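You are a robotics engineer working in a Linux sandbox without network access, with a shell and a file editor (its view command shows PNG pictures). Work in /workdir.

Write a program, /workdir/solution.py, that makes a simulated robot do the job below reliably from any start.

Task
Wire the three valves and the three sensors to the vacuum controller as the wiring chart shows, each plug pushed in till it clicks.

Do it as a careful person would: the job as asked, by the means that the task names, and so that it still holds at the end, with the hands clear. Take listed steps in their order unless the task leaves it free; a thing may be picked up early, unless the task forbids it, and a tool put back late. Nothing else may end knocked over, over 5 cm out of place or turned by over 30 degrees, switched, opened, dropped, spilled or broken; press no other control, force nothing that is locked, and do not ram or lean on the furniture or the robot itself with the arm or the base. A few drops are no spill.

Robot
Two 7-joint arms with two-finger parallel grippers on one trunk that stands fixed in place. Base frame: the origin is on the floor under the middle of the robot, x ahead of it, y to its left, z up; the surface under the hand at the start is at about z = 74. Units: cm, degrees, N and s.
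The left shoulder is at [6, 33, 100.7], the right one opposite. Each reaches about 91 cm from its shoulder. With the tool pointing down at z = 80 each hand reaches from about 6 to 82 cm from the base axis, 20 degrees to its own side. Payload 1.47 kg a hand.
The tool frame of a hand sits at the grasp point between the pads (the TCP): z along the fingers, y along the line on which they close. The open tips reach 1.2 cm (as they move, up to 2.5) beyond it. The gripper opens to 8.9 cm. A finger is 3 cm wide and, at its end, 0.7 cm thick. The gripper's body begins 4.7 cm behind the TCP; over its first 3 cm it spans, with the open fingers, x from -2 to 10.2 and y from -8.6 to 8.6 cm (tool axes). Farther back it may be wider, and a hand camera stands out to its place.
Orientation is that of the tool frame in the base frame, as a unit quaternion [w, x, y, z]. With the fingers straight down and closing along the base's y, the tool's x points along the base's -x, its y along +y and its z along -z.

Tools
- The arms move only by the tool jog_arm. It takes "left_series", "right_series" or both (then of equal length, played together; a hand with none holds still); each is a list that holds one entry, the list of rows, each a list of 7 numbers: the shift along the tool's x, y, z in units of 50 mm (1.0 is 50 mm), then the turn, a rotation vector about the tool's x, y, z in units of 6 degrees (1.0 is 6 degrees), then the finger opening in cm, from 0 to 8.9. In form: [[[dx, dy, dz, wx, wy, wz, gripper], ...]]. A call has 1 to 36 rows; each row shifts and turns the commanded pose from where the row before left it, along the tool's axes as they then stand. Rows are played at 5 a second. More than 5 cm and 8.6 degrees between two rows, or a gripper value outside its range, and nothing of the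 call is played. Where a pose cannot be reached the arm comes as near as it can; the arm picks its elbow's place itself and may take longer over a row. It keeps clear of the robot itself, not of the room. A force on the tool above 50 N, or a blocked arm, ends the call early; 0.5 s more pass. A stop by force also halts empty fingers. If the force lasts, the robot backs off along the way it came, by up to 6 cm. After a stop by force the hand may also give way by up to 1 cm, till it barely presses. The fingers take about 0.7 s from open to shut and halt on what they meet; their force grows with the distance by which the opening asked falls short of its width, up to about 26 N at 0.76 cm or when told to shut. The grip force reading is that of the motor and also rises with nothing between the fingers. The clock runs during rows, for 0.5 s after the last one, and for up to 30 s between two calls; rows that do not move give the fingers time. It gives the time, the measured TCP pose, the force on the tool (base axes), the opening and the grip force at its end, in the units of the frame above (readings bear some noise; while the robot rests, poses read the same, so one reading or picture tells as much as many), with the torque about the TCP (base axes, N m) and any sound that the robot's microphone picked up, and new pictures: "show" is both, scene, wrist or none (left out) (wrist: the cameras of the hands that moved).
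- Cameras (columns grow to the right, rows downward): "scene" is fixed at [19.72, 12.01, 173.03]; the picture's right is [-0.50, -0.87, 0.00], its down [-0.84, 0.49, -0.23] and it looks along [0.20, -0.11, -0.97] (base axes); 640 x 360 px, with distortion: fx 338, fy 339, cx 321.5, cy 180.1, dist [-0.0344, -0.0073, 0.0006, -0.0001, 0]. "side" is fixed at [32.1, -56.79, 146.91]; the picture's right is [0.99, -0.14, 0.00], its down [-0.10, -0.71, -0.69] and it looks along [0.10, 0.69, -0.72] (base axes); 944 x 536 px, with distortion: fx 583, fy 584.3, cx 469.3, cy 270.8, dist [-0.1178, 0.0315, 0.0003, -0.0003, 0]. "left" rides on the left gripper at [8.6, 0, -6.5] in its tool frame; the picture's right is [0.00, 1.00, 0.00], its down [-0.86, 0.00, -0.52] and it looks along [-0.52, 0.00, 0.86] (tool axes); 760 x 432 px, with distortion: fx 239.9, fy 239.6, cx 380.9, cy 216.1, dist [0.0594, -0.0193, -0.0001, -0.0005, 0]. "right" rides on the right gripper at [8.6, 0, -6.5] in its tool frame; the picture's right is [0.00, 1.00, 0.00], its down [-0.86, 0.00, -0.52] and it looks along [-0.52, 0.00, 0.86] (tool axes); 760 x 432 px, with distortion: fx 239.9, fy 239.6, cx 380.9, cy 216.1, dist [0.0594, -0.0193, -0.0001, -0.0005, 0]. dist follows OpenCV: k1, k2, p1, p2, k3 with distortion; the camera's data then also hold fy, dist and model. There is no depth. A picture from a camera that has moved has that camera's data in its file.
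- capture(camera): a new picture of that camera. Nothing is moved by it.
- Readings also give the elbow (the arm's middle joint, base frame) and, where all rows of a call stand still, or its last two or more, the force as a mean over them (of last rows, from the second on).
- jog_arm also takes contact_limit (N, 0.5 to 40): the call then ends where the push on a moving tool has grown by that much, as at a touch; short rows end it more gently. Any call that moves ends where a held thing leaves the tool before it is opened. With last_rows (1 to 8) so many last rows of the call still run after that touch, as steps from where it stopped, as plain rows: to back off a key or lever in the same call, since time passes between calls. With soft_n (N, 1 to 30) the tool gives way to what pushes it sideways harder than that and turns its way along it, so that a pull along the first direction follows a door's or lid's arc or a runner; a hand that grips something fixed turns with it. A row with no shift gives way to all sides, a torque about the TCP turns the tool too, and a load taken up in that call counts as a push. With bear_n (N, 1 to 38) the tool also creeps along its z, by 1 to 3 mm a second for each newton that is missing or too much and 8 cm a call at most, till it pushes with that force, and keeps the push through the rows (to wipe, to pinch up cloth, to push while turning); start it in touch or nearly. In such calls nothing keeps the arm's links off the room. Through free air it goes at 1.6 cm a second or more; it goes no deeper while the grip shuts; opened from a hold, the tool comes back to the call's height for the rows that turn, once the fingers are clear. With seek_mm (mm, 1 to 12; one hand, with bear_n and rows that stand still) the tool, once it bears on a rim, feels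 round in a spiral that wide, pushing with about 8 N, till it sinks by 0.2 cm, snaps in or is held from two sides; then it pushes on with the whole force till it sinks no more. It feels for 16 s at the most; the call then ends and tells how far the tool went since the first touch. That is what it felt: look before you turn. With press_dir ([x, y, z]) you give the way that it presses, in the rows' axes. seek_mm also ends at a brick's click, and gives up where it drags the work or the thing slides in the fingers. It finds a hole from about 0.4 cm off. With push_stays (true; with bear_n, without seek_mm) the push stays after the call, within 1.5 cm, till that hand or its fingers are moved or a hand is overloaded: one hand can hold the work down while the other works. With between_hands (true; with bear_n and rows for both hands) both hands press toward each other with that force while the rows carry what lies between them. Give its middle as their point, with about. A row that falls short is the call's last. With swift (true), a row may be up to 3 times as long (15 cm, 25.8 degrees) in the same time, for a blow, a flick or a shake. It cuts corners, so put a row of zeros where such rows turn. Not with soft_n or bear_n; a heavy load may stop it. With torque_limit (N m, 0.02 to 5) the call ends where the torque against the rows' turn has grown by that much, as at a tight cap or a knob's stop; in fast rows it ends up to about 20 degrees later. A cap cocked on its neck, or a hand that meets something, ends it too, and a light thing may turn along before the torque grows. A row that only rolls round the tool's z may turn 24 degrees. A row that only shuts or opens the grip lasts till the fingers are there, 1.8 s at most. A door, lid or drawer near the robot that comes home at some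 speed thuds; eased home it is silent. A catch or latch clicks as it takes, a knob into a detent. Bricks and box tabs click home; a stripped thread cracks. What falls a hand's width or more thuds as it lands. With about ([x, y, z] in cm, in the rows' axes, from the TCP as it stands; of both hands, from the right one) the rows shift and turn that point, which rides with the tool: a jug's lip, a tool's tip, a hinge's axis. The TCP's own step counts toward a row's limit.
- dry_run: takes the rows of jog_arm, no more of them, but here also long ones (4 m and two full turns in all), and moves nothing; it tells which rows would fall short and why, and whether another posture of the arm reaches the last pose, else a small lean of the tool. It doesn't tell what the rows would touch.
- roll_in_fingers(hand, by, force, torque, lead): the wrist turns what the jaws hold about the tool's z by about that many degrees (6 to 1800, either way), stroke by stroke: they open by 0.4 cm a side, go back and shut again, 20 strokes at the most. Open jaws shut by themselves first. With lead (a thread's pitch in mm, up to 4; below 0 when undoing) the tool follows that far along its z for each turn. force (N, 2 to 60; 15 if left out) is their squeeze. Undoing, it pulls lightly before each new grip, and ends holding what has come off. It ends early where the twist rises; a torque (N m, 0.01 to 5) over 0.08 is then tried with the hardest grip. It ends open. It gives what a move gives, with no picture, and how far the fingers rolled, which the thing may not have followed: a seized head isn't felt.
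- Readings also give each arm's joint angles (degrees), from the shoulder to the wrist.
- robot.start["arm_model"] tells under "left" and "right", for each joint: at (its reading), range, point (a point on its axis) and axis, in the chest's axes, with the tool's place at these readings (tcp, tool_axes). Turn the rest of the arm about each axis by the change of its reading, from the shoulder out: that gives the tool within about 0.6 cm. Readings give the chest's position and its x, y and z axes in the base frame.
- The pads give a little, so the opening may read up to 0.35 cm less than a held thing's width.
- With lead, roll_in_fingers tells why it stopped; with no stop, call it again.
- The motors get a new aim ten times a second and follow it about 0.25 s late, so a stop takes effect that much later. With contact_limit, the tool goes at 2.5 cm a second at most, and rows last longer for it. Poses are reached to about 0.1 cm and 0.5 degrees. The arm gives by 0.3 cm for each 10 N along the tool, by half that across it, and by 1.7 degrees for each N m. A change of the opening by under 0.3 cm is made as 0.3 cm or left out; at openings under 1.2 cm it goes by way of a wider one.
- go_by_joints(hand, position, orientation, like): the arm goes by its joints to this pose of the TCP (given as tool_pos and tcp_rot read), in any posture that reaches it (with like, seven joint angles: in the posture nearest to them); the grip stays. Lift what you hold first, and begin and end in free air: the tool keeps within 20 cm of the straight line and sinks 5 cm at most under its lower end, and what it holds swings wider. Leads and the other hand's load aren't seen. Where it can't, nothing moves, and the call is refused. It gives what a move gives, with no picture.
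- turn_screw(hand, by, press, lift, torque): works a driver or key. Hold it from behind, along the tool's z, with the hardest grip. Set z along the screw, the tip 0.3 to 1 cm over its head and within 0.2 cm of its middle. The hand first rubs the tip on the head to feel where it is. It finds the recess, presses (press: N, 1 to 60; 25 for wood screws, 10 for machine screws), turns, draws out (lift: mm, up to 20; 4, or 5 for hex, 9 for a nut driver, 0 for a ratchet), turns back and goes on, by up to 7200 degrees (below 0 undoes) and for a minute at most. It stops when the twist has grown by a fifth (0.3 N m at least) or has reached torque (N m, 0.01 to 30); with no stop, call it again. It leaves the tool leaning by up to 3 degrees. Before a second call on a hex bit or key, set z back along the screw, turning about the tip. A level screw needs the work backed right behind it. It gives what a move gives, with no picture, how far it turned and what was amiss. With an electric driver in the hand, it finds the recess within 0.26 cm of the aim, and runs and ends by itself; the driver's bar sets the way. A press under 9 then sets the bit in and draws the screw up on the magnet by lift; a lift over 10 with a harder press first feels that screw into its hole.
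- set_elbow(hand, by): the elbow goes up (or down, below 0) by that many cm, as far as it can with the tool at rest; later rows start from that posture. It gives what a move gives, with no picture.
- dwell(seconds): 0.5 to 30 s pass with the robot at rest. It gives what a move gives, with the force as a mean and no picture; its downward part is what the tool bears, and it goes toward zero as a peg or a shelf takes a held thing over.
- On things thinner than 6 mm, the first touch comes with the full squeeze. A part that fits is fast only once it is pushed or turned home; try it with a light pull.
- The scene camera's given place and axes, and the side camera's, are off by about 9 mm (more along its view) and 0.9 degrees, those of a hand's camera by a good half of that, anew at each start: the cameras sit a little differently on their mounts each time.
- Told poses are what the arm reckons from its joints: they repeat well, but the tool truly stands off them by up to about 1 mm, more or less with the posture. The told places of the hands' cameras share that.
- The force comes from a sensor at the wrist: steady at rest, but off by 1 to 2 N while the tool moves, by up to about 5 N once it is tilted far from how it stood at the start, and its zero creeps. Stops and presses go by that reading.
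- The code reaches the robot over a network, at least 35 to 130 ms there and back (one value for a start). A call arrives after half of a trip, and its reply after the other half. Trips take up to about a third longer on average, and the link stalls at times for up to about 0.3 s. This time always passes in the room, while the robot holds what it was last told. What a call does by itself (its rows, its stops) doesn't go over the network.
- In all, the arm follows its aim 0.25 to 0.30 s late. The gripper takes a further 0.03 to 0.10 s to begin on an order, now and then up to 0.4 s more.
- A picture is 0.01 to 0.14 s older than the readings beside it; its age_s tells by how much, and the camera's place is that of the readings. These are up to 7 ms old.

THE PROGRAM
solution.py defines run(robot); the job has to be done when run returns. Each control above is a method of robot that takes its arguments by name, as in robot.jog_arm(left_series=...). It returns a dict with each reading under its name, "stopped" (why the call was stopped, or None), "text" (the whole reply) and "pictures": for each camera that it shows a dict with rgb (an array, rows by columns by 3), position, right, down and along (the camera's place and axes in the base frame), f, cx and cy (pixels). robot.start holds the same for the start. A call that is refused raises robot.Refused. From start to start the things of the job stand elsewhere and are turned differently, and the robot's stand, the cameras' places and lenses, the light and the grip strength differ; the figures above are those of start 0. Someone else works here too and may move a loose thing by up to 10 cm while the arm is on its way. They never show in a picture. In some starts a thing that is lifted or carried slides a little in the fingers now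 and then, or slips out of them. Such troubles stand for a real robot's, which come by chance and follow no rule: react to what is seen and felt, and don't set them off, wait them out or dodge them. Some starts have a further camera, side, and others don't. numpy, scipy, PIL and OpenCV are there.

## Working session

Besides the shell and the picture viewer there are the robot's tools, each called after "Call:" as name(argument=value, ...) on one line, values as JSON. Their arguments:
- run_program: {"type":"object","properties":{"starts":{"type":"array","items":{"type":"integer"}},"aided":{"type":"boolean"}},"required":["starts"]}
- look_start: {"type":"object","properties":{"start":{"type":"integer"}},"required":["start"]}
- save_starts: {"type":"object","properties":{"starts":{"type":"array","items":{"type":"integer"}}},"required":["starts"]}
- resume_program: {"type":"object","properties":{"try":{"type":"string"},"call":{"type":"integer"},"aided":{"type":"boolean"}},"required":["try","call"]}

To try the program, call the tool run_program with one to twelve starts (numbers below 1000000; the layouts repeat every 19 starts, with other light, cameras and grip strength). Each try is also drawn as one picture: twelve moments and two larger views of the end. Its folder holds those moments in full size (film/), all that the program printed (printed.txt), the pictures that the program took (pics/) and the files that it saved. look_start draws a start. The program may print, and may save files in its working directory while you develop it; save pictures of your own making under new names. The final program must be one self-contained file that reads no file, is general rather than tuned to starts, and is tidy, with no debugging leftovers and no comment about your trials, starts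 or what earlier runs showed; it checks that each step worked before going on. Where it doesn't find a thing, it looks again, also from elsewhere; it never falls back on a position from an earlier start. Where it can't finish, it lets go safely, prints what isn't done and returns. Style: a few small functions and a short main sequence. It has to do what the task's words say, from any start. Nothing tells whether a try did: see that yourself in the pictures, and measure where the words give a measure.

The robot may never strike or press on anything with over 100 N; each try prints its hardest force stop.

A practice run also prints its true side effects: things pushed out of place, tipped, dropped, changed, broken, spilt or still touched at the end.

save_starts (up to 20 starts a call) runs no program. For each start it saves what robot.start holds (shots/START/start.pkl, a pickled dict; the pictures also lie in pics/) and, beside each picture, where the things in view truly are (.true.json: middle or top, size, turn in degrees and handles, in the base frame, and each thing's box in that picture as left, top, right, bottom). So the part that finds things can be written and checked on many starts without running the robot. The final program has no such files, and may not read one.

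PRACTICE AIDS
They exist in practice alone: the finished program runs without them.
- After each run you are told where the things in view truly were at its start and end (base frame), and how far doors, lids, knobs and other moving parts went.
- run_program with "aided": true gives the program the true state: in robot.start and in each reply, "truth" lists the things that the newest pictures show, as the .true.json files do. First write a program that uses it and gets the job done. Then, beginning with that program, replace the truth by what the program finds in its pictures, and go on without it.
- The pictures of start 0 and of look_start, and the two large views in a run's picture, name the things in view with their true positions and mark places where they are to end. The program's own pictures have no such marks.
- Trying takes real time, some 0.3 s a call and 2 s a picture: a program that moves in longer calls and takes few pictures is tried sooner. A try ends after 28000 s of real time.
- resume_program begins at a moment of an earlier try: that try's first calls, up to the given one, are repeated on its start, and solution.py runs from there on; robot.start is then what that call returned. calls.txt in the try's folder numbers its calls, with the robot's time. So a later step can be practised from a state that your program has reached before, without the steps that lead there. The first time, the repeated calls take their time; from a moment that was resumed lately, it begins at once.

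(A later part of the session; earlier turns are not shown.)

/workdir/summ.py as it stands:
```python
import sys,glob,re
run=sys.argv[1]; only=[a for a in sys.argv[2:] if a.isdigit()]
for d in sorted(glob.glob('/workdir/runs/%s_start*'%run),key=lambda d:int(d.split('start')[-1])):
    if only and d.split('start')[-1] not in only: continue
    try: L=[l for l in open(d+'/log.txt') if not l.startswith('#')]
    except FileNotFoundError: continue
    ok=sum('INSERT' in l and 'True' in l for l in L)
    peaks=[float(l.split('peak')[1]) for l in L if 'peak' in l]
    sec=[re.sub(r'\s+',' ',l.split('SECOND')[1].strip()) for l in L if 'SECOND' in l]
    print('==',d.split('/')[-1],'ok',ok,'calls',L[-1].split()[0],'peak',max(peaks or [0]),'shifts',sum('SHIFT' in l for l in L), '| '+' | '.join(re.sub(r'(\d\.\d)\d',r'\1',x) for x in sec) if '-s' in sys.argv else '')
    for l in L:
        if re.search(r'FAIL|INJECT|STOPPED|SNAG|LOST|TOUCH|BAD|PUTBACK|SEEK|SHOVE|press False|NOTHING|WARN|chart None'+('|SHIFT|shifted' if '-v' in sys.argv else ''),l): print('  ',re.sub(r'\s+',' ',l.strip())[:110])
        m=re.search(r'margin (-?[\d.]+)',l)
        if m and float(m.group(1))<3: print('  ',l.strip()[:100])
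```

Call:
run_program(starts=[71,74,75,76,77,78,79,80,81,88])

```text
start 71: the program ran to its end; ended at 895 s after 461 calls; force stops 0; side effects: none; picture: runs/035_start71/film.png
truly, at the start (base frame, cm): orange lead middle [46.7, -1.4, 74.3]; orange plug middle [55.0, 3.2, 74.6], turned 105.0 degrees; orange plug middle [56.2, -1.2, 74.6], turned 105.0 degrees; orange lead middle [47.1, 13.7, 74.3]; orange plug middle [56.5, 13.1, 74.6], turned 72.0 degrees; orange plug middle [55.1, 8.7, 74.6], turned 72.0 degrees; orange lead middle [47.3, 26.1, 74.3]; orange plug middle [56.6, 27.9, 74.6], turned 87.0 degrees; orange plug middle [56.3, 23.3, 74.6], turned 87.0 degrees; blue lead middle [46.3, -8.5, 74.3]; blue plug middle [55.6, -5.4, 74.6], turned 95.0 degrees; blue plug middle [55.9, -10.0, 74.6], turned 95.0 degrees; blue lead middle [40.7, -14.5, 74.3]; blue plug middle [50.1, -16.9, 74.6], turned 62.0 degrees; blue plug middle [48.0, -21.0, 74.6], turned 62.0 degrees; blue lead middle [43.4, -25.5, 74.3]
truly, at the end (base frame, cm): orange lead middle [53.2, 4.9, 76.2]; orange plug middle [61.7, 11.8, 77.6], turned 91.0 degrees; orange plug middle [61.8, -2.1, 77.6], turned 90.0 degrees; orange lead middle [53.0, 10.9, 75.9]; orange plug middle [61.7, 16.5, 77.5], turned 90.0 degrees; orange plug middle [61.7, 5.5, 77.6], turned 90.0 degrees; orange lead middle [54.1, 11.4, 76.7]; orange plug middle [61.6, 21.2, 77.7], turned 91.0 degrees; orange plug middle [61.8, 1.8, 77.6], turned 89.0 degrees; blue lead middle [53.9, -15.1, 76.5]; blue plug middle [62.0, -5.9, 77.6], turned 91.0 degrees; blue plug middle [62.0, -24.5, 77.6], turned 90.0 degrees; blue lead middle [52.9, -14.7, 76.0]; blue plug middle [62.0,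 -9.7, 77.6], turned 90.0 degrees; blue plug middle [62.0, -19.8, 77.6], turned 90.0 degrees; blue lead middle [53.4, -21.3, 76.5]
The valves are wired
The sensors are wired

start 74: the program ran to its end; ended at 955 s after 497 calls; force stops 0; side effects: none; picture: runs/035_start74/film.png
truly, at the start (base frame, cm): orange lead middle [32.7, 7.1, 74.3]; orange plug middle [41.9, 9.4, 74.6], turned 90.0 degrees; orange plug middle [41.9, 4.8, 74.6], turned 90.0 degrees; orange lead middle [25.3, 16.3, 74.3]; orange plug middle [34.7, 16.8, 74.6], turned 79.0 degrees; orange plug middle [33.9, 12.3, 74.6], turned 79.0 degrees; orange lead middle [28.7, 22.8, 74.3]; orange plug middle [37.8, 25.4, 74.6], turned 92.0 degrees; orange plug middle [37.9, 20.8, 74.6], turned 92.0 degrees; blue lead middle [25.9, -0.8, 74.3]; blue plug middle [35.4, 1.0, 74.6], turned 87.0 degrees; blue plug middle [35.2, -3.6, 74.6], turned 87.0 degrees; blue lead middle [29.6, -12.3, 74.3]; blue plug middle [39.1, -10.1, 74.6], turned 89.0 degrees; blue plug middle [39.0, -14.7, 74.6], turned 89.0 degrees; blue lead middle [24.8, -21.3, 74.3]
truly, at the end (base frame, cm): orange lead middle [38.3, 9.8, 76.0]; orange plug middle [46.7, 16.8, 77.6], turned 91.0 degrees; orange plug middle [46.8, 2.9, 77.6], turned 90.0 degrees; orange lead middle [37.9, 15.9, 76.3]; orange plug middle [46.8, 21.5, 77.6], turned 90.0 degrees; orange plug middle [46.8, 10.5, 77.6], turned 90.0 degrees; orange lead middle [39.1, 16.5, 76.3]; orange plug middle [46.7, 26.2, 77.6], turned 91.0 degrees; orange plug middle [46.7, 6.8, 77.6], turned 88.0 degrees; blue lead middle [39.0, -10.1, 76.3]; blue plug middle [47.0, -0.9, 77.6], turned 91.0 degrees; blue plug middle [47.0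, -19.5, 77.6], turned 90.0 degrees; blue lead middle [38.0, -9.8, 76.0]; blue plug middle [47.0, -4.7, 77.6], turned 90.0 degrees; blue plug middle [47.0, -14.8, 77.6], turned 90.0 degrees; blue lead middle [38.4, -16.3, 76.3]
The valves are wired
The sensors are wired

start 75: the program ran to its end; ended at 1304 s after 634 calls; force stops 0; side effects: none; picture: runs/035_start75/film.png
truly, at the start (base frame, cm): orange lead middle [37.8, 11.5, 74.3]; orange plug middle [47.2, 12.9, 74.6], turned 85.0 degrees; orange plug middle [46.8, 8.3, 74.6], turned 85.0 degrees; orange lead middle [28.4, 19.8, 74.3]; orange plug middle [37.8, 20.9, 74.7], turned 82.0 degrees; orange plug middle [37.3, 16.3, 74.6], turned 82.0 degrees; orange lead middle [34.0, 24.4, 74.4]; orange plug middle [41.3, 30.3, 74.6], turned 115.0 degrees; orange plug middle [43.3, 26.2, 74.6], turned 115.0 degrees; blue lead middle [32.3, 2.1, 74.3]; blue plug middle [41.6, 4.8, 74.6], turned 92.0 degrees; blue plug middle [41.8, 0.2, 74.6], turned 93.0 degrees; blue lead middle [31.1, -9.3, 74.3]; blue plug middle [40.7, -7.8, 74.6], turned 86.0 degrees; blue plug middle [40.3, -12.4, 74.6], turned 86.0 degrees; blue lead middle [33.6, -20.5, 74.3]
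truly, at the end (base frame, cm): orange lead middle [43.2, 14.9, 75.9]; orange plug middle [51.7, 21.8, 77.6], turned 91.0 degrees; orange plug middle [51.7, 8.0, 77.5], turned 88.0 degrees; orange lead middle [43.2, 22.2, 76.3]; orange plug middle [51.6, 26.5, 77.6], turned 90.0 degrees; orange plug middle [51.6, 15.6, 77.6], turned 88.0 degrees; orange lead middle [44.0, 21.5, 76.3]; orange plug middle [51.6, 31.1, 77.6], turned 93.0 degrees; orange plug middle [51.7, 11.8, 77.6], turned 88.0 degrees; blue lead middle [44.0, -5.1, 76.4]; blue plug middle [52.0, 4.1, 77.6], turned 90.0 degrees; blue plug middle [52.0, -14.5, 77.6], turned 90.0 degrees; blue lead middle [43.0, -4.8, 76.0]; blue plug middle [52.0, 0.3, 77.6], turned 90.0 degrees; blue plug middle [52.0, -9.8, 77.6], turned 90.0 degrees; blue lead middle [43.4, -11.3, 76.3]
The valves are wired
The sensors are wired

start 76: the program ran to its end; ended at 921 s after 494 calls; force stops 0; side effects: none; picture: runs/035_start76/film.png
truly, at the start (base frame, cm): orange lead middle [31.5, 13.7, 74.5]; orange plug middle [40.6, 11.0, 74.6], turned 64.0 degrees; orange plug middle [38.6, 7.7, 74.6], turned 63.0 degrees; orange lead middle [33.6, 18.9, 74.3]; orange plug middle [42.6, 21.6, 74.6], turned 96.0 degrees; orange plug middle [42.8, 18.1, 74.6], turned 98.0 degrees; orange lead middle [31.4, 34.5, 74.3]; orange plug middle [40.9, 33.7, 74.6], turned 71.0 degrees; orange plug middle [39.4, 29.4, 74.6], turned 71.0 degrees; blue lead middle [38.6, -0.1, 74.3]; blue plug middle [48.1, 2.1, 74.6], turned 89.0 degrees; blue plug middle [48.0, -2.5, 74.6], turned 90.0 degrees; blue lead middle [30.3, -5.9, 74.3]; blue plug middle [40.0, -6.5, 74.6], turned 73.0 degrees; blue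 plug middle [38.7, -10.9, 74.6], turned 73.0 degrees; blue lead middle [37.0, -22.0, 74.3]
truly, at the end (base frame, cm): orange lead middle [43.2, 14.9, 76.2]; orange plug middle [51.7, 21.8, 77.6], turned 91.0 degrees; orange plug middle [51.7, 7.9, 77.6], turned 90.0 degrees; orange lead middle [43.0, 21.0, 75.9]; orange plug middle [51.8, 26.5, 77.6], turned 90.0 degrees; orange plug middle [51.7, 15.5, 77.6], turned 90.0 degrees; orange lead middle [44.1, 21.4, 76.7]; orange plug middle [51.7, 31.2, 77.6], turned 90.0 degrees; orange plug middle [51.7, 11.8, 77.6], turned 89.0 degrees; blue lead middle [43.9, -5.2, 76.6]; blue plug middle [52.0, 4.1, 77.6], turned 91.0 degrees; blue plug middle [52.0, -14.5, 77.6], turned 90.0 degrees; blue lead middle [43.6, -2.2, 76.2]; blue plug middle [51.9, 0.3, 77.6], turned 90.0 degrees; blue plug middle [52.0, -9.8, 77.6], turned 90.0 degrees; blue lead middle [43.4, -11.3, 76.5]
The valves are wired
The sensors are wired

start 77: the program ran to its end; ended at 1106 s after 529 calls; force stops 0; side effects: none; picture: runs/035_start77/film.png
truly, at the start (base frame, cm): orange lead middle [37.7, 4.5, 74.3]; orange plug middle [47.0, 6.3, 74.6], turned 87.0 degrees; orange plug middle [46.8, 1.7, 74.6], turned 87.0 degrees; orange lead middle [44.5, 18.8, 74.3]; orange plug middle [53.2, 15.0, 74.6], turned 53.0 degrees; orange plug middle [50.4, 11.4, 74.6], turned 53.0 degrees; orange lead middle [41.9, 27.8, 74.3]; orange plug middle [51.0, 30.5, 74.6], turned 93.0 degrees; orange plug middle [51.2, 25.9, 74.6], turned 93.0 degrees; blue lead middle [44.3, -1.4, 74.3]; blue plug middle [54.1, -1.5, 74.6], turned 72.0 degrees; blue plug middle [52.7, -5.9, 74.6], turned 72.0 degrees; blue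 lead middle [39.2, -11.5, 74.3]; blue plug middle [49.0, -11.1, 74.6], turned 78.0 degrees; blue plug middle [48.0, -15.7, 74.6], turned 79.0 degrees; blue lead middle [29.5, -19.7, 74.2]
truly, at the end (base frame, cm): orange lead middle [48.3, 10.3, 76.1]; orange plug middle [56.6, 16.8, 77.6], turned 91.0 degrees; orange plug middle [56.8, 2.9, 77.6], turned 90.0 degrees; orange lead middle [48.0, 15.9, 75.9]; orange plug middle [56.7, 21.5, 77.6], turned 90.0 degrees; orange plug middle [56.8, 10.5, 77.6], turned 90.0 degrees; orange lead middle [49.1, 16.4, 76.8]; orange plug middle [56.7, 26.2, 77.7], turned 91.0 degrees; orange plug middle [56.8, 6.7, 77.6], turned 90.0 degrees; blue lead middle [48.9, -10.2, 76.5]; blue plug middle [57.0, -0.9, 77.6], turned 90.0 degrees; blue plug middle [56.9, -19.5, 77.6], turned 89.0 degrees; blue lead middle [47.8, -9.7, 75.9]; blue plug middle [56.9, -4.7, 77.6], turned 90.0 degrees; blue plug middle [56.9, -14.8, 77.6], turned 90.0 degrees; blue lead middle [48.4, -16.4, 76.5]
The valves are wired
The sensors are wired

start 78: the program ran to its end; ended at 834 s after 446 calls; force stops 0; side effects: none; picture: runs/035_start78/film.png
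truly, at the start (base frame, cm): orange lead middle [31.7, 0.3, 74.3]; orange plug middle [40.6, 3.7, 74.6], turned 97.0 degrees; orange plug middle [41.1, -0.9, 74.6], turned 97.0 degrees; orange lead middle [31.8, 7.8, 74.3]; orange plug middle [40.1, 12.5, 74.6], turned 105.0 degrees; orange plug middle [41.3, 8.0, 74.6], turned 105.0 degrees; orange lead middle [33.7, 19.5, 74.3]; orange plug middle [42.4, 23.1, 74.6], turned 98.0 degrees; orange plug middle [43.1, 18.5, 74.6], turned 98.0 degrees; blue lead middle [32.6, -6.7, 74.5]; blue plug middle [42.2, -5.3, 74.6], turned 85.0 degrees; blue plug middle [41.8, -9.7, 74.6], turned 83.0 degrees; blue lead middle [38.5, -12.2, 74.3]; blue plug middle [47.7, -15.0, 74.6], turned 60.0 degrees; blue plug middle [45.4, -19.0, 74.6], turned 60.0 degrees; blue lead middle [31.6, -26.6, 74.3]
truly, at the end (base frame, cm): orange lead middle [43.1, 4.9, 76.1]; orange plug middle [51.6, 11.8, 77.6], turned 91.0 degrees; orange plug middle [51.7, -2.1, 77.6], turned 90.0 degrees; orange lead middle [43.0, 10.9, 75.9]; orange plug middle [51.7, 16.5, 77.5], turned 90.0 degrees; orange plug middle [51.8, 5.5, 77.6], turned 90.0 degrees; orange lead middle [44.1, 11.4, 76.7]; orange plug middle [51.7, 21.2, 77.6], turned 91.0 degrees; orange plug middle [51.7, 1.7, 77.6], turned 89.0 degrees; blue lead middle [43.9, -15.1, 76.3]; blue plug middle [52.0, -5.9, 77.6], turned 91.0 degrees; blue plug middle [51.9, -24.5, 77.6], turned 90.0 degrees; blue lead middle [43.0, -14.7, 76.0]; blue plug middle [52.0, -9.7, 77.6], turned 90.0 degrees; blue plug middle [52.0, -19.8, 77.6], turned 90.0 degrees; blue lead middle [43.4, -21.3, 76.3]
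The valves are wired
The sensors are wired

start 79: the program ran to its end; ended at 1202 s after 589 calls; force stops 0; side effects: none; picture: runs/035_start79/film.png
truly, at the start (base frame, cm): orange lead middle [38.0, 3.6, 74.3]; orange plug middle [47.2, 6.1, 74.6], turned 91.0 degrees; orange plug middle [47.3, 1.5, 74.6], turned 91.0 degrees; orange lead middle [42.3, 12.2, 74.3]; orange plug middle [50.0, 17.7, 74.6], turned 112.0 degrees; orange plug middle [51.7, 13.4, 74.6], turned 112.0 degrees; orange lead middle [43.4, 29.7, 74.3]; orange plug middle [52.6, 27.4, 74.6], turned 62.0 degrees; orange plug middle [50.5, 23.4, 74.6], turned 62.0 degrees; blue lead middle [40.5, -6.7, 74.3]; blue plug middle [49.2, -2.3, 74.6], turned 103.0 degrees; blue plug middle [50.3, -6.8, 74.6], turned 103.0 degrees; blue lead middle [38.3, -14.0, 74.3]; blue plug middle [47.6, -11.4, 74.6], turned 92.0 degrees; blue plug middle [47.8, -16.0, 74.6], turned 92.0 degrees; blue lead middle [42.5, -28.3, 74.3]
truly, at the end (base frame, cm): orange lead middle [48.2, 9.9, 76.2]; orange plug middle [56.8, 16.8, 77.6], turned 90.0 degrees; orange plug middle [56.8, 2.9, 77.6], turned 91.0 degrees; orange lead middle [49.6, 15.5, 76.5]; orange plug middle [56.7, 26.2, 77.6], turned 91.0 degrees; orange plug middle [56.7, 6.7, 77.6], turned 90.0 degrees; orange lead middle [48.1, 14.8, 75.9]; orange plug middle [56.7, 21.4, 77.6], turned 91.0 degrees; orange plug middle [56.7, 10.5, 77.6], turned 89.0 degrees; blue lead middle [48.9, -10.2, 76.3]; blue plug middle [56.9, -0.9, 77.6], turned 91.0 degrees; blue plug middle [57.0, -19.5, 77.6], turned 90.0 degrees; blue lead middle [47.9, -9.8, 76.0]; blue plug middle [56.9, -4.7, 77.6], turned 90.0 degrees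; blue plug middle [57.0, -14.8, 77.6], turned 90.0 degrees; blue lead middle [48.4, -16.3, 76.4]
The valves are wired
The sensors are wired

start 80: the program ran to its end; ended at 953 s after 505 calls; force stops 0; side effects: none; picture: runs/035_start80/film.png
truly, at the start (base frame, cm): orange lead middle [27.5, -8.3, 74.3]; orange plug middle [35.2, -2.9, 74.6], turned 111.0 degrees; orange plug middle [36.9, -7.2, 74.6], turned 111.0 degrees; orange lead middle [30.7, 3.6, 74.3]; orange plug middle [39.0, 8.3, 74.6], turned 106.0 degrees; orange plug middle [40.2, 3.9, 74.6], turned 106.0 degrees; orange lead middle [30.7, 23.2, 74.3]; orange plug middle [39.7, 20.3, 74.6], turned 58.0 degrees; orange plug middle [37.3, 16.4, 74.6], turned 58.0 degrees; blue lead middle [25.5, -11.9, 74.5]; blue plug middle [35.2, -11.5, 74.7], turned 83.0 degrees; blue plug middle [34.5, -15.4, 74.6], turned 81.0 degrees; blue lead middle [23.4, -23.5, 74.4]; blue plug middle [32.4, -22.1, 74.6], turned -76.0 degrees; blue plug middle [32.1, -26.6, 74.7], turned -116.0 degrees; blue lead middle [33.1, -35.0, 74.3]
truly, at the end (base frame, cm): orange lead middle [38.3, 0.0, 76.1]; orange plug middle [46.8, 6.8, 77.6], turned 91.0 degrees; orange plug middle [46.8, -7.1, 77.6], turned 90.0 degrees; orange lead middle [38.0, 6.9, 76.4]; orange plug middle [46.7, 11.5, 77.6], turned 90.0 degrees; orange plug middle [46.8, 0.5, 77.6], turned 90.0 degrees; orange lead middle [39.1, 6.1, 76.5]; orange plug middle [46.6, 16.2, 77.6], turned 91.0 degrees; orange plug middle [46.8, -3.2, 77.6], turned 89.0 degrees; blue lead middle [39.4, -20.4, 75.6]; blue plug middle [46.9, -10.9, 77.6], turned 89.0 degrees; blue plug middle [47.0, -29.5, 77.6], turned 90.0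 degrees; blue lead middle [41.9, -22.9, 76.9]; blue plug middle [47.0, -24.8, 77.6], turned -90.0 degrees; blue plug middle [47.0, -14.7, 77.6], turned -89.0 degrees; blue lead middle [38.3, -26.2, 77.2]
The valves are wired
The sensors are wired

start 81: the program ran to its end; ended at 812 s after 443 calls; force stops 0; side effects: none; picture: runs/035_start81/film.png
truly, at the start (base frame, cm): orange lead middle [32.6, -0.7, 74.3]; orange plug middle [41.3, 2.9, 74.6], turned 98.0 degrees; orange plug middle [42.0, -1.6, 74.6], turned 98.0 degrees; orange lead middle [31.6, 9.5, 74.3]; orange plug middle [40.1, 13.7, 74.6], turned 102.0 degrees; orange plug middle [41.1, 9.2, 74.6], turned 102.0 degrees; orange lead middle [32.9, 21.1, 74.3]; orange plug middle [42.0, 23.5, 74.6], turned 90.0 degrees; orange plug middle [42.1, 18.9, 74.6], turned 91.0 degrees; blue lead middle [34.7, -10.5, 74.3]; blue plug middle [43.3, -6.0, 74.6], turned 104.0 degrees; blue plug middle [44.4, -10.5, 74.6], turned 104.0 degrees; blue lead middle [32.9, -19.3, 74.3]; blue plug middle [41.8, -15.3, 74.6], turned 101.0 degrees; blue plug middle [42.6, -19.8, 74.6], turned 101.0 degrees; blue lead middle [33.0, -27.2, 74.3]
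truly, at the end (base frame, cm): orange lead middle [43.2, 4.9, 76.1]; orange plug middle [51.7, 11.8, 77.6], turned 91.0 degrees; orange plug middle [51.7, -2.1, 77.5], turned 90.0 degrees; orange lead middle [43.0, 11.0, 75.9]; orange plug middle [51.8, 16.5, 77.6], turned 90.0 degrees; orange plug middle [51.8, 5.5, 77.6], turned 90.0 degrees; orange lead middle [44.1, 11.4, 76.8]; orange plug middle [51.7, 21.2, 77.7], turned 91.0 degrees; orange plug middle [51.8, 1.7, 77.6], turned 90.0 degrees; blue lead middle [44.0, -15.1, 76.3]; blue plug middle [52.0, -5.9, 77.6], turned 91.0 degrees; blue plug middle [52.0, -24.5, 77.6], turned 90.0 degrees; blue lead middle [42.9, -14.8, 76.0]; blue plug middle [51.9, -9.7, 77.6], turned 90.0 degrees; blue plug middle [52.0, -19.8, 77.6], turned 90.0 degrees; blue lead middle [43.5, -21.3, 76.3]
The valves are wired
The sensors are wired

start 88: the program ran to its end; ended at 1062 s after 539 calls; force stops 0; side effects: none; picture: runs/035_start88/film.png
truly, at the start (base frame, cm): orange lead middle [34.6, 7.6, 74.3]; orange plug middle [43.8, 10.1, 74.6], turned 91.0 degrees; orange plug middle [43.8, 5.5, 74.6], turned 91.0 degrees; orange lead middle [30.4, 19.3, 74.3]; orange plug middle [39.4, 16.6, 74.6], turned 59.0 degrees; orange plug middle [37.2, 12.5, 74.6], turned 60.0 degrees; orange lead middle [30.2, 18.6, 74.9]; orange plug middle [35.2, 26.3, 74.6], turned -29.0 degrees; orange plug middle [38.5, 21.5, 74.6], turned -76.0 degrees; blue lead middle [33.6, -7.6, 74.5]; blue plug middle [41.4, -1.9, 74.7], turned 113.0 degrees; blue plug middle [43.1, -5.8, 74.7], turned 111.0 degrees; blue lead middle [35.0, -11.0, 74.3]; blue plug middle [44.8, -11.7, 74.6], turned 72.0 degrees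; blue plug middle [43.1, -16.1, 74.6], turned 76.0 degrees; blue lead middle [28.4, -25.7, 74.3]
truly, at the end (base frame, cm): orange lead middle [44.2, 16.4, 76.1]; orange plug middle [51.7, 26.2, 77.6], turned 91.0 degrees; orange plug middle [51.8, 6.7, 77.6], turned 89.0 degrees; orange lead middle [43.2, 9.8, 76.2]; orange plug middle [51.8, 16.8, 77.6], turned 90.0 degrees; orange plug middle [51.8, 2.9, 77.6], turned 90.0 degrees; orange lead middle [42.9, 16.0, 76.5]; orange plug middle [51.8, 10.5, 77.6], turned -90.0 degrees; orange plug middle [51.7, 21.5, 77.5], turned -91.0 degrees; blue lead middle [43.9, -10.6, 76.8]; blue plug middle [52.0, -19.5, 77.6], turned -90.0 degrees; blue plug middle [51.9, -0.9, 77.6], turned -89.0 degrees; blue lead middle [42.9, -9.7, 76.2]; blue plug middle [52.0, -4.7, 77.6], turned 90.0 degrees; blue plug middle [52.0, -14.8, 77.6], turned 90.0 degrees; blue lead middle [43.4, -16.2, 76.5]
The valves are wired
The sensors are wired
```

```bash
cd /workdir; python3 summ.py 035; for s in 71 74 75 76 77 78 79 80 81 88; do echo == $s; grep -E 'carried' runs/035_start$s/log.txt | sed -E 's/ +/ /g' | sed -E 's/.*carried (\[[^]]*\]) \[[^]]*\] [0-9.]+ (\[[^]]*\]) (\([^)]*\)).*/\1 \2 \3/' ; done | awk '{print}' | head -70
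```

```text
== 035_start71 ok 12 calls 458 peak 21.29 shifts 1 
== 035_start74 ok 12 calls 494 peak 20.6 shifts 3 
== 035_start75 ok 12 calls 631 peak 22.2 shifts 11 
   220 pinch [ 0.01 -0.1 0.32] [-0.5 0.4 1.6] TOUCH
   235 pinch [ 0.03 -0.04 0.33] [-0.3 -0.2 1.6] TOUCH
   259 RISE SNAG 11.95 [ 3.3 -1.4 -1.9]
   291 pinch [-0.29 -0.18 9.5 ] [-0.1 -0.3 -0.2] TOUCH
== 035_start76 ok 12 calls 491 peak 21.2 shifts 2 
   351 RISE SNAG 11.65 [ 0.9 0.6 -2.9]
   353 RISE SNAG 11.95 [ 0. 0.3 -2.5]
   374 RISE SNAG 8.15 [ 2. -0.5 -1.1]
== 035_start77 ok 12 calls 526 peak 24.1 shifts 5 
== 035_start78 ok 12 calls 443 peak 20.3 shifts 0 
== 035_start79 ok 12 calls 586 peak 21.2 shifts 7 
   149 RISE SNAG 6.55 [-0.5 -0.3 -1.2]
   151 RISE SNAG 6.97 [ 0.3 0. -1.3]
   153 RISE SNAG 10.20 [-1.4 -1. -0.9]
   155 RISE SNAG 10.30 [ 0.6 -0.1 -1.9]
   157 RISE SNAG 10.44 [ 1.4 0. -2. ]
   159 RISE SNAG 9.76 [ 2. -0.1 -2.2]
   191 pinch [0.03 0.04 1.04] [ 0.3 -0.6 0.4] TOUCH
   191 BADGRASP
   223 pinch [-0.02 0.03 0.36] [0.8 0. 1.6] TOUCH
== 035_start80 ok 12 calls 502 peak 23.3 shifts 3 
   351 pinch [0.05 0.04 0.86] [0.1 1.8 3.4] TOUCH
== 035_start81 ok 12 calls 440 peak 22.0 shifts 0 
== 035_start88 ok 12 calls 536 peak 20.29 shifts 4 
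   401 LIFT STOPPED 9.00 [ 3.7 0.1 -1.6] 1.24
   401 PUTBACK 1.24
== 71
[-0.02 0.01 0.03] [ -19. 59. 64. 93. -57. 66. -120.] (32.30 37.10 114.00)
[-0.02 0.01 -0.02] [ -35. 52. 64. 105. -55. 61. -129.] (28.80 43.40 116.80)
[-0.04 -0.04 -0.01] [ -30. 56. 66. 100. -58. 64. -124.] (30.60 41.40 115.08)
[ 0.07 0.06 -0.03] [ -7. 64. 64. 81. -59. 71. -118.] (33.78 31.59 111.19)
[-0.07 -0.05 -0.01] [ -13. 62. 64. 87. -58. 69. -118.] (33.19 34.51 112.71)
[-0.02 -0.01 -0.05] [ -43. 52. 67. 108. -56. 61. -132.] (27.31 46.21 116.92)
[ 0.04 -0.01 0.02] [ -28. 58. 67. 99. -59. 66. -122.] (31.31 -40.71 114.31)
[ 0.01 -0.03 0. ] [ -42. 53. 67. 107. -57. 62. -131.] (27.59 -45.90 116.59)
[ 0.05 -0. 0.03] [ -21. 60. 66. 94. -59. 68. -120.] (32.40 -37.79 113.51)
[0.04 0.05 0.03] [ -46. 48. 64. 110. -53. 58. -137.] (25.60 -46.60 118.50)
[-0.07 0.02 0.04] [ -34. 59. 70. 102. -61. 67. -123.] (30.30 -43.48 114.21)
[0.01 0.03 0.07] [ -55. 54. 70. 111. -59. 63. -138.] (24.21 -50.48 116.50)
== 74
[-0. 0.02 -0.01] [ -22. 38. 63. 122. -46. 49. -110.] (26.10 35.89 122.50)
[-0.01 0.04 -0.11] [ -46. 20. 67. 140. -32. 37. -133.] (17.79 38.20 127.49)
[-0.07 0.01 0.05] [ -33. 41. 71. 126. -52. 52. -110.] (25.80 40.10 121.70)
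[ 0.03 -0.02 0.03] [ -76. 39. 84. 142. -56. 49. -130.] (15.49 50.10 123.21)
[-0. -0.08 -0.07] [ -40. 36. 71. 131. -48. 47. -115.] (23.39 40.91 123.60)
[-0.04 0.05 0.06] [ -64. 27. 79. 142. -43. 41. -132.] (16.80 43.60 126.30)
[-0.04 -0.12 -0.08] [ -25. 35. 64. 126. -45. 47. -112.] (25.01 -36.60 123.40)
[-0.08 0.05 -0. ] [ -36. 16. 60. 139. -25. 35. -136.] (17.39 -35.60 128.10)
[-0. -0.04 0.06] [ -15. 35. 58. 121. -42. 47. -111.] (25.61 -33.61 123.11)
[ 0.02 -0.03 0.09] [ -60. 26. 77. 141. -42. 40. -130.] (17.49 -42.49 126.51)
[ 0.01 -0.03 0.01] [ -37. 38. 72. 130. -51. 50. -111.] (24.60 -40.59 122.71)
[-0.06 -0.04 0.01] [ -72. 32. 83. 143. -49. 44. -132.] (15.81 -46.79 125.20)
== 75
[-0.07 -0.03 -0.04] [ -32. 48. 70. 118. -56. 57. -113.] (27.99 41.20 119.01)
[-0.06 0.06 -0.02] [ -59. 44. 76. 130. -57. 53. -126.] (21.19 48.52 120.99)
[ 0.06 0. -0.05] [ -41. 49. 73. 122. -58. 58. -114.] (26.79 44.20 118.81)
[ 0.04 -0.03 0.04] [ -75. 50. 81. 132. -62. 59. -134.] (16.79 53.79 118.98)
[-0.07 0.04 -0.01] [ -47. 45. 73. 126. -56. 55. -119.] (24.50 45.40 120.40)
[-0.05 -0.04 -0.01] [ -66. 41. 76. 132. -55. 52. -132.] (18.77 49.60 121.90)
[-0.06 -0.05 0.05] [ -10. 41. 54. 110. -43. 52. -114.] (28.09 -32.49 120.70)
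[0.02 0. 0.04] [ -30. 36. 62. 123. -44. 48. -120.] (24.89 -38.60 123.00)
[-0.02 0.05 -0.03] [ -6. 48. 57. 102. -48. 58. -109.] (30.01 -31.00 118.20)
[-0.02 -0.03 0.01] [ -38. 32. 63. 127. -42. 45. -127.] (22.78 -40.22 124.19)
[-0.02 -0.01 0. ] [ -22. 44. 63. 114. -50. 54. -112.] (28.30 -36.79 120.00)
[-0.01 -0.03 0.02] [ -42. 25. 59. 132. -34. 40. -137.] (20.01 -39.29 126.21)
== 76
[-0.08 0.03 0.05] [ -48. 46. 74. 126. -57. 56. -119.] (24.60 45.89 120.09)
[-0.07 -0.02 -0.02] [ -67. 43. 77. 133. -56. 52. -132.] (18.80 50.09 121.51)
[0.09 0.01 0.01] [ -60. 47. 78. 130. -60. 56. -124.] (21.59 49.71 119.82)
[-0.08 -0.02 0.01] [ -35. 52. 73. 118. -60. 61. -110.] (28.70 42.60 117.41)
[-0.05 -0.01 -0.02] [ -43. 56. 78. 122. -65. 64. -111.] (27.71 46.41 116.11)
[-0.08 0.02 -0. ] [ -76. 50. 81. 133. -63. 59. -135.] (16.61 54.10 118.80)
[-0.01 -0.06 0.04] [ -12. 44. 57. 109. -46. 54. -112.] (28.81 -33.30 119.89)
[-0.01 -0.06 -0.02] [ -30. 35. 61. 122. -43. 48. -122.] (24.79 -38.40 123.09)
[-0.03 -0.11 -0.02] [ -42. 37. 68. 126. -48. 49. -122.] (23.70 -42.30 122.80)
[-0.06 0. 0.02] [ -6. 48. 57. 102. -48. 58. -110.] (30.10 -31.11 118.11)
[-0.07 0.03 -0.04] [ -18. 40. 58. 115. -45. 51. -115.] (27.30 -35.20 121.40)
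[ 0.04 0.03 -0.03] [ -50. 36. 70. 130. -48. 48. -128.] (21.60 -44.11 123.49)
== 77
[-0.02 0.05 0.04] [ -34. 54. 70. 110. -59. 62. -118.] (29.19 42.69 116.59)
[-0.02 -0.04 -0.11] [ -51. 48. 71. 119. -57. 57. -129.] (24.40 47.80 118.90)
[-0.03 0.01 0.02] [ -43. 49. 70. 116. -57. 58. -124.] (26.43 45.32 118.51)
[-0.04 -0.08 0.04] [ -20. 56. 66. 101. -57. 64. -114.] (31.60 37.09 115.40)
[-0.06 0. 0.03] [ -27. 54. 68. 106. -58. 63. -115.] (30.50 39.90 116.10)
[-0.04 -0. -0.03] [ -58. 48. 72. 121. -58. 57. -133.] (22.33 49.80 119.11)
[-0.09 0.11 0.03] [ -22. 53. 64. 104. -54. 61. -116.] (30.71 -37.70 116.70)
[-0.01 -0.02 -0.04] [ -37. 45. 65. 116. -51. 55. -125.] (26.51 -42.60 119.98)
[-0.04 0.02 -0.08] [ -14. 52. 60. 100. -52. 61. -115.] (31.20 -34.52 116.50)
[-0.06 -0.01 -0.03] [-138. -22. 153. 123. 16. 39. -176.] (18.91 -24.50 126.20)
[-0.07 -0.05 -0.04] [ -29. 51. 67. 109. -56. 60. -117.] (29.51 -40.54 117.29)
[-0.03 0.04 0. ] [ -44. 32. 56. 123. -38. 45. -143.] (21.92 -42.21 124.09)
== 78
[-0.03 0.02 -0.05] [ -24. 42. 62. 116. -48. 52. -115.] (27.40 37.40 121.00)
[-0.04 0. -0.05] [ -46. 36. 68. 128. -48. 48. -125.] (22.81 43.10 123.08)
[-0.12 -0.11 0.05] [ -36. 38. 66. 124. -48. 50. -120.] (24.90 40.80 122.39)
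[ 0.05 0.04 -0.04] [ -11. 49. 61. 105. -51. 59. -109.] (30.28 33.21 117.89)
```

```bash
cd /workdir; for s in 71 74 75 76 77 78 79 80 81 88; do grep -E 'carried| turn ' runs/035_start$s/log.txt | sed -E 's/ +/ /g' | grep -E '1[67][0-9]\.[] ]' | sed "s/^/$s /"; done | cut -c1-170; echo; awk '($1+0>=395 && $1+0<=460) || ($1=="#" && $2+0>=395 && $2+0<=460)' runs/035_start77/log.txt | grep -v '  p \[' | cut -c1-200
```

```text
75 # 287 turn -79.49 [-0.29 -0.35 -0.13] (30.80 49.39 101.71) [ -42. 94. 124. 123. -74. 120. -175.]
75 # 319 turn -54.97 [-0. -0.26 -0.13] (12.78 57.48 116.09) [ -84. 65. 127. 143. -47. 89. -168.]
76 # 126 turn -71.61 [-0.45 -0.24 -0.2 ] (23.71 48.69 118.69) [ -54. 56. 111. 126. -51. 84. -175.]
76 # 384 turn -57.27 [-0.15 -0.21 0.19] (24.50 -38.98 123.29) [ -34. 40. 92. 110. -42. 76. -166.]
77  434 carried [-0.06 -0.01 -0.03] [ 0.6 -0.4 0.7] 1.29 [-138. -22. 153. 123. 16. 39. -176.] (18.91 -24.50 126.20) 
78 # 127 turn -57.09 [-0.11 -0.2 -0.16] (25.50 39.40 122.20) [ -33. 43. 94. 110. -45. 78. -163.]
79 # 169 turn -50.00 [ 0.31 -0.15 -0.2 ] (26.20 40.90 121.08) [ -35. 46. 88. 102. -47. 81. -169.]
79 # 333 turn -69.86 [-0.42 -0.4 -0.08] (28.50 40.60 118.70) [ -31. 53. 96. 105. -53. 85. -175.]
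80  78 carried [ 0.01 0.02 -0.09] [ 0.2 -0.1 -0.2] 1.25 [ -94. -20. 124. 135. 28. 37. -171.] (11.19 20.62 127.30) 
80  200 carried [ 0.01 0.04 -0.03] [ 0.5 -0.3 -0.7] 1.25 [ -96. -15. 121. 140. 24. 35. -174.] (11.50 23.20 128.32) 
80 # 361 turn -46.87 [ 0.08 -0.47 -0.37] (17.90 -46.40 124.41) [ -64. 40. 110. 126. -39. 74. -163.]
81 # 130 turn -54.72 [-0.36 -0.2 0.14] (25.79 38.79 122.10) [ -31. 44. 93. 108. -45. 78. -161.]

# 397       > heard: snap
  397   press True [-0.2  -0.04  0.04] [-11.7  -0.7  -1.6] peak 12.00
  398 INSERT 6 True time 829.90
  405 [039_survey] survey 0 (6 7 9) [0.97 0.97 0.97] 
# 405    plug score 2.28 ([54.3  -6.68 74.73] -20.00)
# 405    plug score 2.23 ([ 39.05 -17.18  74.73] 0.00)
# 405    plug score 2.14 ([ 39.05 -21.68  74.73] 0.00)
  405   plugs 3 3 (([-3.97 -7.72] -15) ([-19.39 -18.38] 0) ([-19.4  -22.94] 0)) 
  405   pairs ((0 1) (2 3)) [ 3.64 22.  ] margin 28.36
# 405 
  405 SECOND 6 [-4. -8.] -15
# 407    plug score 2.13 ([54.32 -6.49 74.73] -10.00)
  407 [040_hover] hover [-4.08 -7.7 ] -17 crowding [130.21 128.98 120.25] pin 0.00
  407   SHIFT grip [-10.64  -0.65  -0.35] move [-4.02 -1.38] spin -75 lift 0.70 cost 0.71
# 408   turn 17.10 [-0.13 -0.1   0.17] (19.40 -38.41 126.69) [ -43.   28.   91.  114.  -30.   69. -103.]
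# 412       stop: stopped in row 12 (right hand): the force on the tool changed by as much as was asked; the commanded pose now lies on th
# 412       > stopped in row 12 (right hand): the force on the tool changed by as much as was asked; the commanded pose now lies on the row's line, as far along as the tool got
  412   pinch [ 0.03 -0.03 -0.07] [ 1.  -0.7  1. ] 
  413   width 0.34 [ 0.8 -0.5  1.3]
  415   shifted [-4.01 -1.46  0.08] (16.85 92.10) 74.96 0.30 [ 0.3 -0.4  0.3]
  423 [041_survey] survey 1 (6 7 9) [0.94 0.95 0.97] 
# 423    plug score 2.36 ([ 39.05 -17.18  74.73] 0.00)
# 423    plug score 2.34 ([ 42.3  -15.93  74.73] -90.00)
# 423    plug score 2.29 ([ 39.05 -21.68  74.73] 0.00)
  423   plugs 3 3 (([-19.41 -18.35] 0) ([-15.99 -16.92] -90) ([-19.43 -22.89] 0)) 
  423   pairs ((0 2) (1 3)) [ 2.64 22.  ] margin 29.36
# 423 
  423 SECOND 6 [-16. -17.] -90
# 425    plug score 2.20 ([ 42.47 -15.85  74.73] -90.00)
  425 [042_hover] hover [-15.95 -16.93] -90 crowding [0.  0.3 0.3] pin 0.00
# 426   turn 89.90 [-0.24  0.08  0.04] (10.61 -41.79 128.81) [-89.  23. 122. 129. -22.  65. -46.]
# 430       stop: stopped in row 12 (right hand): the force on the tool changed by as much as was asked; the commanded pose now lies on th
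# 430       > stopped in row 12 (right hand): the force on the tool changed by as much as was asked; the commanded pose now lies on the row's line, as far along as the tool got
  430   pinch [ 0.05  0.03 -0.03] [ 0.6 -0.2  0.6] 
  431   width 1.29 [ 0.8 -0.3  0. ]
  434   carried [-0.06 -0.01 -0.03] [ 0.6 -0.4  0.7] 1.29 [-138.  -22.  153.  123.   16.   39. -176.] (18.91 -24.50 126.20)  
  435 [043_hand] inhand -0.72 2.14 2.86 1.29
# 444       > heard: snap
  444   press True [-0.19 -0.04  0.12] [-10.9   0.   -0.7] peak 12.40
  445 INSERT 10 True time 938.70
  452 [044_survey] survey 0 (6 7 9 10) [0.96 0.96 0.98 0.97] 
# 452    plug score 2.22 ([ 39.05 -17.18  74.73] 0.00)
# 452    plug score 2.14 ([ 39.05 -21.68  74.73] 0.00)
  452   plugs 2 2 (([-19.46 -18.4 ] 0) ([-19.41 -22.94] 0)) 
  452   pairs ((0 1)) [22.] margin 77.00
# 452 
  452 PLAN ((8 0 [-19. -18.] -23))
# 454    plug score 2.02 ([ 39.   -17.16  74.73] 10.00)
  454 [045_hover] hover [-19.43 -18.43] -1 crowding [0.  0.3 0.3] pin 0.00
# 455   turn 1.27 [ 0.23 -0.12 -0.35] (13.50 -52.39 122.02) [ -81.   49.  122.  136.  -41.   78. -116.]
# 459       stop: stopped in row 11 (right hand): the force on the tool changed by as much as was asked; the commanded pose now lies on th
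# 459       > stopped in row 11 (right hand): the force on the tool changed by as much as was asked; the commanded pose now lies on the row's line, as far along as the tool got
  459   pinch [ 0.   -0.03 -0.05] [0.7 0.  0.3] 
  460   width 1.33 [ 0.4 -0.3  0.1]
```

```bash
cd /workdir; grep -v '  p \[' runs/035_start75/log.txt | grep -v -E 'stop:|> stopped|plug score|heard' | sed -n 20,175p | cut -c1-190
```

```text
   46 [004_hand] inhand -0.98 2.08 3.06 1.29
   53   press True [-0.17  0.03  0.08] [-9.   0.4 -0.5] peak 8.20
   54 INSERT 5 True time 108.10
   61 [005_survey] survey 0 (5) [1.] 
   61   plugs 5 5 (([-15.76  10.19] -7) ([-15.21  14.76] -7) ([-9.88 20.05] 26) ([-4.17  7.63] 14) ([-11.78  24.2 ] 25)) 
   61   pairs ((0 4) (1 2) (3 5)) [3.35 0.09 0.13] margin 50.52
#  61 
   61 SECOND 5 [-4.  8.] 14
   63 [006_hover] hover [-4.11  7.63] 15 crowding [0.  0.3 0.3] pin 0.00
#  64   turn 15.18 [0.33 0.16 0.16] (19.28 44.09 124.90) [ -57.   36.   96.  116.  -37.   74. -112.]
   68   pinch [ 0.05 -0.04 -0.05] [-0.3  0.   0.4] 
   69   width 1.25 [ 0.  -0.1  0.3]
   72   carried [-0.06  0.06 -0.02] [-0.2 -0.2 -0.1] 1.25 [ -59.   44.   76.  130.  -57.   53. -126.] (21.19 48.52 120.99)  
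   73 [007_hand] inhand -1.00 2.26 3.26 1.25
   82   press True [-0.04 -0.02  0.03] [-18.8   1.6   2.1] peak 14.70
   83 INSERT 2 True time 162.90
   90 [008_survey] survey 0 (2 5) [1. 1.] 
   90   plugs 4 4 (([-15.21  14.77] -8) ([-9.89 20.08] 25) ([-11.77  24.25] 25) ([-15.7   10.19] -10)) 
   90   pairs ((0 3) (1 2)) [-0.07  0.02] margin 48.83
#  90 
   90 PLAN ((4 0 [-10.  20.] 22) (3 70 [-16.  10.] 18))
   92 [009_hover] hover [-9.79 20.1 ] 26 crowding [0.  0.3 0.3] pin 0.00
#  93   turn 25.44 [0.   0.   0.15] (10.00 53.02 122.42) [ -92.   47.  118.  133.  -42.   78. -108.]
   97   pinch [ 0.06 -0.04 -0.06] [ 0.  -0.2  0. ] 
   98   width 1.25 [ 0.1 -0.1  0. ]
  101   carried [ 0.06  0.   -0.05] [ 0.1  0.  -0.2] 1.25 [ -41.   49.   73.  122.  -58.   58. -114.] (26.79 44.20 118.81)  
  102 [010_hand] inhand -1.00 2.06 3.06 1.25
  111   press True [-0.21  0.02  0.11] [-18.1  -1.   -2. ] peak 20.30
  112 INSERT 4 True time 220.40
  119 [011_survey] survey 0 (2 4 5) [1. 1. 1.] 
  119   plugs 3 3 (([-9.11 24.81] 63) ([-10.76   4.31] -49) ([-13.04   4.05] -52)) 
  119   pairs ((0 1) (2 3)) [2.16 2.45] margin 45.39
# 119 
  119 SECOND 4 [-9. 25.] 63
  121 [012_hover] hover [-9.05 24.92] 64 crowding [0.  0.3 0.3] pin 0.00
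# 122   turn 63.82 [ 0.17  0.38 -0.09] (7.00 50.80 124.59) [-102.   41.  118.  132.  -37.   74.  -81.]
  126   pinch [-0.    0.01 -0.02] [0. 0. 0.] 
  127   width 1.25 [-0.3  0.   0.2]
  130   carried [ 0.04 -0.03  0.04] [ 0.1 -0.1 -0.1] 1.25 [ -75.   50.   81.  132.  -62.   59. -134.] (16.79 53.79 118.98)  
  131 [013_hand] inhand -0.90 2.38 3.28 1.25
  138   press True [-0.17 -0.01  0.04] [-10.9   0.4   0.1] peak 12.00
  139 INSERT 0 True time 274.10
  146 [014_survey] survey 0 (0 2 4 5) [1. 1. 1. 1.] 
  146   plugs 2 2 (([-16.18   5.09] -89) ([-14.89   4.7 ] -90)) 
  146   pairs ((0 1)) [3.45] margin 95.55
# 146 
  146 PLAN ((1 0 [-15.   5.] 5))
  148 [015_hover] hover [-14.91   4.81] -90 crowding [27.38 29.35 25.83] pin 0.00
  148   SHIFT grip [-8.31 -1.51 -0.35] move [-10.58  -8.29] spin 80 lift 0.70 cost 0.37
# 149   turn 90.16 [-0.08 -0.24  0.47] (6.70 48.99 125.80) [-101.   39.  133.  141.  -29.   70.  -39.]
  153   pinch [0.07 0.03 0.01] [-0.2  0.3  0.7] 
  154   width 0.35 [-0.1  0.2 -0.2]
  156   shifted [-10.63  -8.15   0.  ] (90.87 170.16) 79.20 0.35 [ 0.7  0.4 -0.3]
  164 [016_survey] survey 1 (0 2 4 5) [0.98 0.99 1.   1.  ] 
  164   plugs 2 2 (([-8.85  6.6 ] -66) ([-16.85   4.58] -42)) 
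  164   pairs ((0 1)) [4.66] margin 94.34
# 164 
  164 PLAN ((3 70 [-17.   5.] 18))
  166 [017_hover] hover [-16.95   4.65] -43 crowding [0.  0.3 0.3] pin 0.00
# 167   turn -43.51 [-0.04 -0.11  0.15] (18.70 50.50 121.10) [ -66.   51.  118.  134.  -44.   80. -149.]
  171   pinch [-0.01 -0.13 -0.08] [-0.2  0.1 -0.1] 
  172   width 1.29 [-0.2  0.2 -0.1]
  176   carried [-0.07  0.04 -0.01] [-0.4  0.2 -0.1] 1.29 [ -47.   45.   73.  126.  -56.   55. -119.] (24.50 45.40 120.40)  
  177 [018_hand] inhand -1.10 1.98 3.08 1.29
  187   press True [-0.25  0.03  0.06] [-14.6  -1.5  -1.8] peak 16.60
  188 INSERT 3 True time 384.70
  195 [019_survey] survey 0 (0 2 3 4 5) [0.97 1.   1.   1.   1.  ] 
  195   plugs 1 1 (([-10.4    6.36] -132)) 
  195   pairs ((0 1)) [5.18] margin 93.82
# 195 
  195 SECOND 3 [-10.   6.] -132
  197 [020_hover] hover [-10.45   6.41] -126 crowding [ 9.63  7.64 14.26] pin 30.96
  197   SHIFT grip [0. 0. 0.] move [-8.57  5.71] spin 80 lift 0.70 cost 1.80
# 198   turn 54.05 [-0.2  -0.1  -0.48] (12.92 41.79 128.31) [-77.  24. 114. 126. -24.  66. -77.]
  202   pinch [-0.03 -0.03  0.05] [-0.1  0.1  0.3] 
  203   width 1.29 [-0.3  0.4  0. ]
  205   shifted [-4.36  3.03  0.09] (53.33 134.05) 44.04 1.29 [ 2.  -0.2  0.5]
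  213 [021_survey] survey 1 (0 2 3 4 5) [0.97 0.99 1.   1.   0.99] 
  213   plugs 1 1 (([-13.47   8.21] -123)) 
  213   pairs ((0 1)) [6.88] margin 92.12
# 213 
  213 SECOND 3 [-13.   8.] -123
  215 [022_hover] hover [-13.55   8.21] -122 crowding [24.22 21.1  24.7 ] pin 10.12
  215   SHIFT grip [-9.08 -1.75 -0.35] move [-18.39   7.57] spin 80 lift 0.70 cost 1.23
# 216   turn -15.00 [-0.04 -0.34  0.34] (12.80 53.20 121.41) [ -84.   50.  116.  131.  -44.   80. -142.]
  220   pinch [ 0.01 -0.1   0.32] [-0.5  0.4  1.6] TOUCH
  221   width 0.00 [-0.2 -0.3  0.5]
  228 [023_survey] survey 2 (0 2 3 4 5) [0.97 0.99 1.   1.   1.  ] 
  228   plugs 1 1 (([-13.72   7.27] -127)) 
  228   pairs ((0 1)) [25.] margin 74.00
# 228 
  228 SECOND 3 [-14.   7.] -127
  230 [024_hover] hover [-13.79   7.3 ] -125 crowding [20.38 14.95 25.67] pin 0.00
  230   SHIFT grip [-4.17 -3.79 -0.35] move [-9.23 -8.16] spin 80 lift 0.70 cost 1.38
# 231   turn 92.50 [-0.24  0.08  0.24] (8.09 47.79 126.40) [-98.  36. 129. 138. -29.  69. -39.]
  235   pinch [ 0.03 -0.04  0.33] [-0.3 -0.2  1.6] TOUCH
  236   width 0.31 [0.3 0.  0.3]
  238   shifted [-2.11 -1.99  0.02] (92.86 172.50) 20.06 0.31 [2.1 0.2 0.5]
  246 [025_survey] survey 3 (0 2 3 4 5) [0.98 1.   1.   1.   1.  ] 
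  246   plugs 1 1 (([-12.06   7.34] -96)) 
  246   pairs ((0 1)) [5.19] margin 93.81
# 246 
  246 SECOND 3 [-12.   7.] -96
  248 [026_hover] hover [-12.07   7.37] -94 crowding [11.96 12.34 13.  ] pin 33.20
  248   SHIFT grip [-7.45 -3.99 -0.35] move [-8.99  1.64] spin 80 lift 0.70 cost 1.16
# 249   turn 53.74 [-0.31 -0.16  0.24] (8.40 52.11 123.41) [-96.  46. 127. 140. -36.  75. -73.]
  253   pinch [ 0.    0.07 -0.02] [-0.3 -0.1  0.7] 
  254   width 0.35 [0.1 0.  0.1]
  256   shifted [-3.53  0.65  0.05] (54.10 133.74) 34.92 0.35 [ 2.2 -0.7  0.3]
  259   RISE SNAG 11.95 [ 3.3 -1.4 -1.9]
  266 [027_survey] survey 4 (0 2 3 4 5) [0.97 0.99 0.99 0.99 0.99] 
  266   plugs 1 1 (([-12.72   9.08] -99)) 
  266   pairs ((0 1)) [7.21] margin 91.79
# 266 
  266 SECOND 3 [-13.   9.] -99
  268 [028_hover] hover [-12.79   9.22] -98 crowding [21.54 16.15 27.86] pin 15.33
  268   SHIFT grip [-7.87 -4.2  -0.35] move [-12.83 -11.38] spin 80 lift 0.70 cost 1.30
# 269   turn 52.50 [-0.51  0.    0.3 ] (5.60 51.99 123.60) [-103.   46.  130.  142.  -34.   74.  -80.]
  273   pinch [ 0.01 -0.04 -0.04] [-0.2  0.1  0.6] 
  274   width 0.35 [ 0.1 -0.3 -0.1]
  276   shifted [-2.92 -2.77  0.08] (52.95 132.50) 19.38 0.35 [ 2.2 -0.5  0.4]
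  284 [029_survey] survey 5 (0 2 3 4 5) [0.96 0.97 1.   1.   0.99] 
  284   plugs 1 1 (([-11.48   8.98] -81)) 
  284   pairs ((0 1)) [25.] margin 74.00
# 284 
  284 SECOND 3 [-11.   9.] -81
  286 [030_hover] hover [-11.54   9.09] -79 crowding [16.7  12.09 22.57] pin 0.00
  286   SHIFT grip [1.2 0.  0. ] move [-1.88 -5.96] spin 79 lift 0.70 cost 2.02
# 287   turn -79.49 [-0.29 -0.35 -0.13] (30.80 49.39 101.71) [ -42.   94.  124.  123.  -74.  120. -175.]
  291   pinch [-0.29 -0.18  9.5 ] [-0.1 -0.3 -0.2] TOUCH
  298 [031_survey] survey 6 (0 2 3 4 5) [0.98 1.   1.   0.99 1.  ] 
  298   plugs 1 1 (([-11.5    9.02] -80)) 
  298   pairs ((0 1)) [6.14] margin 92.86
# 298 
  298 SECOND 3 [-11.   9.] -80
  300 [032_hover] hover [-11.53   9.05] -80 crowding [16.94 11.88 22.63] pin 0.00
  300   SHIFT grip [-9.48 -1.49 -0.35] move [-10.62   0.84] spin 79 lift 0.70 cost 1.92
# 301   turn -5.00 [-0.13 -0.45  0.24] (10.09 56.11 118.99) [ -91.   57.  123.  139.  -46.   83. -129.]
  305   pinch [ 0.01 -0.02 -0.05] [-0.1  0.   0.6] 
  306   width 0.31 [ 0.  -0.4  0.2]
  308   shifted [-4.34  0.33  0.08] (-4.65 74.97) 34.96 0.31 [ 1.6 -1.2  0.4]
  316 [033_survey] survey 7 (0 2 3 4 5) [0.98 0.99 1.   1.   0.99] 
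  316   plugs 1 1 (([-10.89  13.06] -51)) 
  316   pairs ((0 1)) [4.64] margin 94.36
# 316 
  316 SECOND 3 [-11.  13.] -51
  318 [034_hover] hover [-11.28  12.94] -59 crowding [16.03 16.4  12.33] pin 51.11
  318   SHIFT grip [-5.81 -5.65 -0.35] move [ -6.54 -17.81] spin 59 lift 0.70 cost 1.48
# 319   turn -54.97 [-0.   -0.26 -0.13] (12.78 57.48 116.09) [ -84.   65.  127.  143.  -47.   89. -168.]
  323   pinch [-0.02  0.07 -0.05] [-0.6 -0.1  1. ] 
  324   width 0.27 [ 0.5 -0.5  0.3]
  326   shifted [-1.18 -3.57 -0.01] (-55.17 4.68) 13.15 0.27 [ 2.2 -0.3  0.2]
  334 [035_survey] survey 8 (0 2 3 4 5) [0.97 1.   1.   1.   1.  ] 
  334   plugs 1 1 (([-10.57  12.17] -40)) 
  334   pairs ((0 1)) [4.13] margin 94.87
# 334 
```

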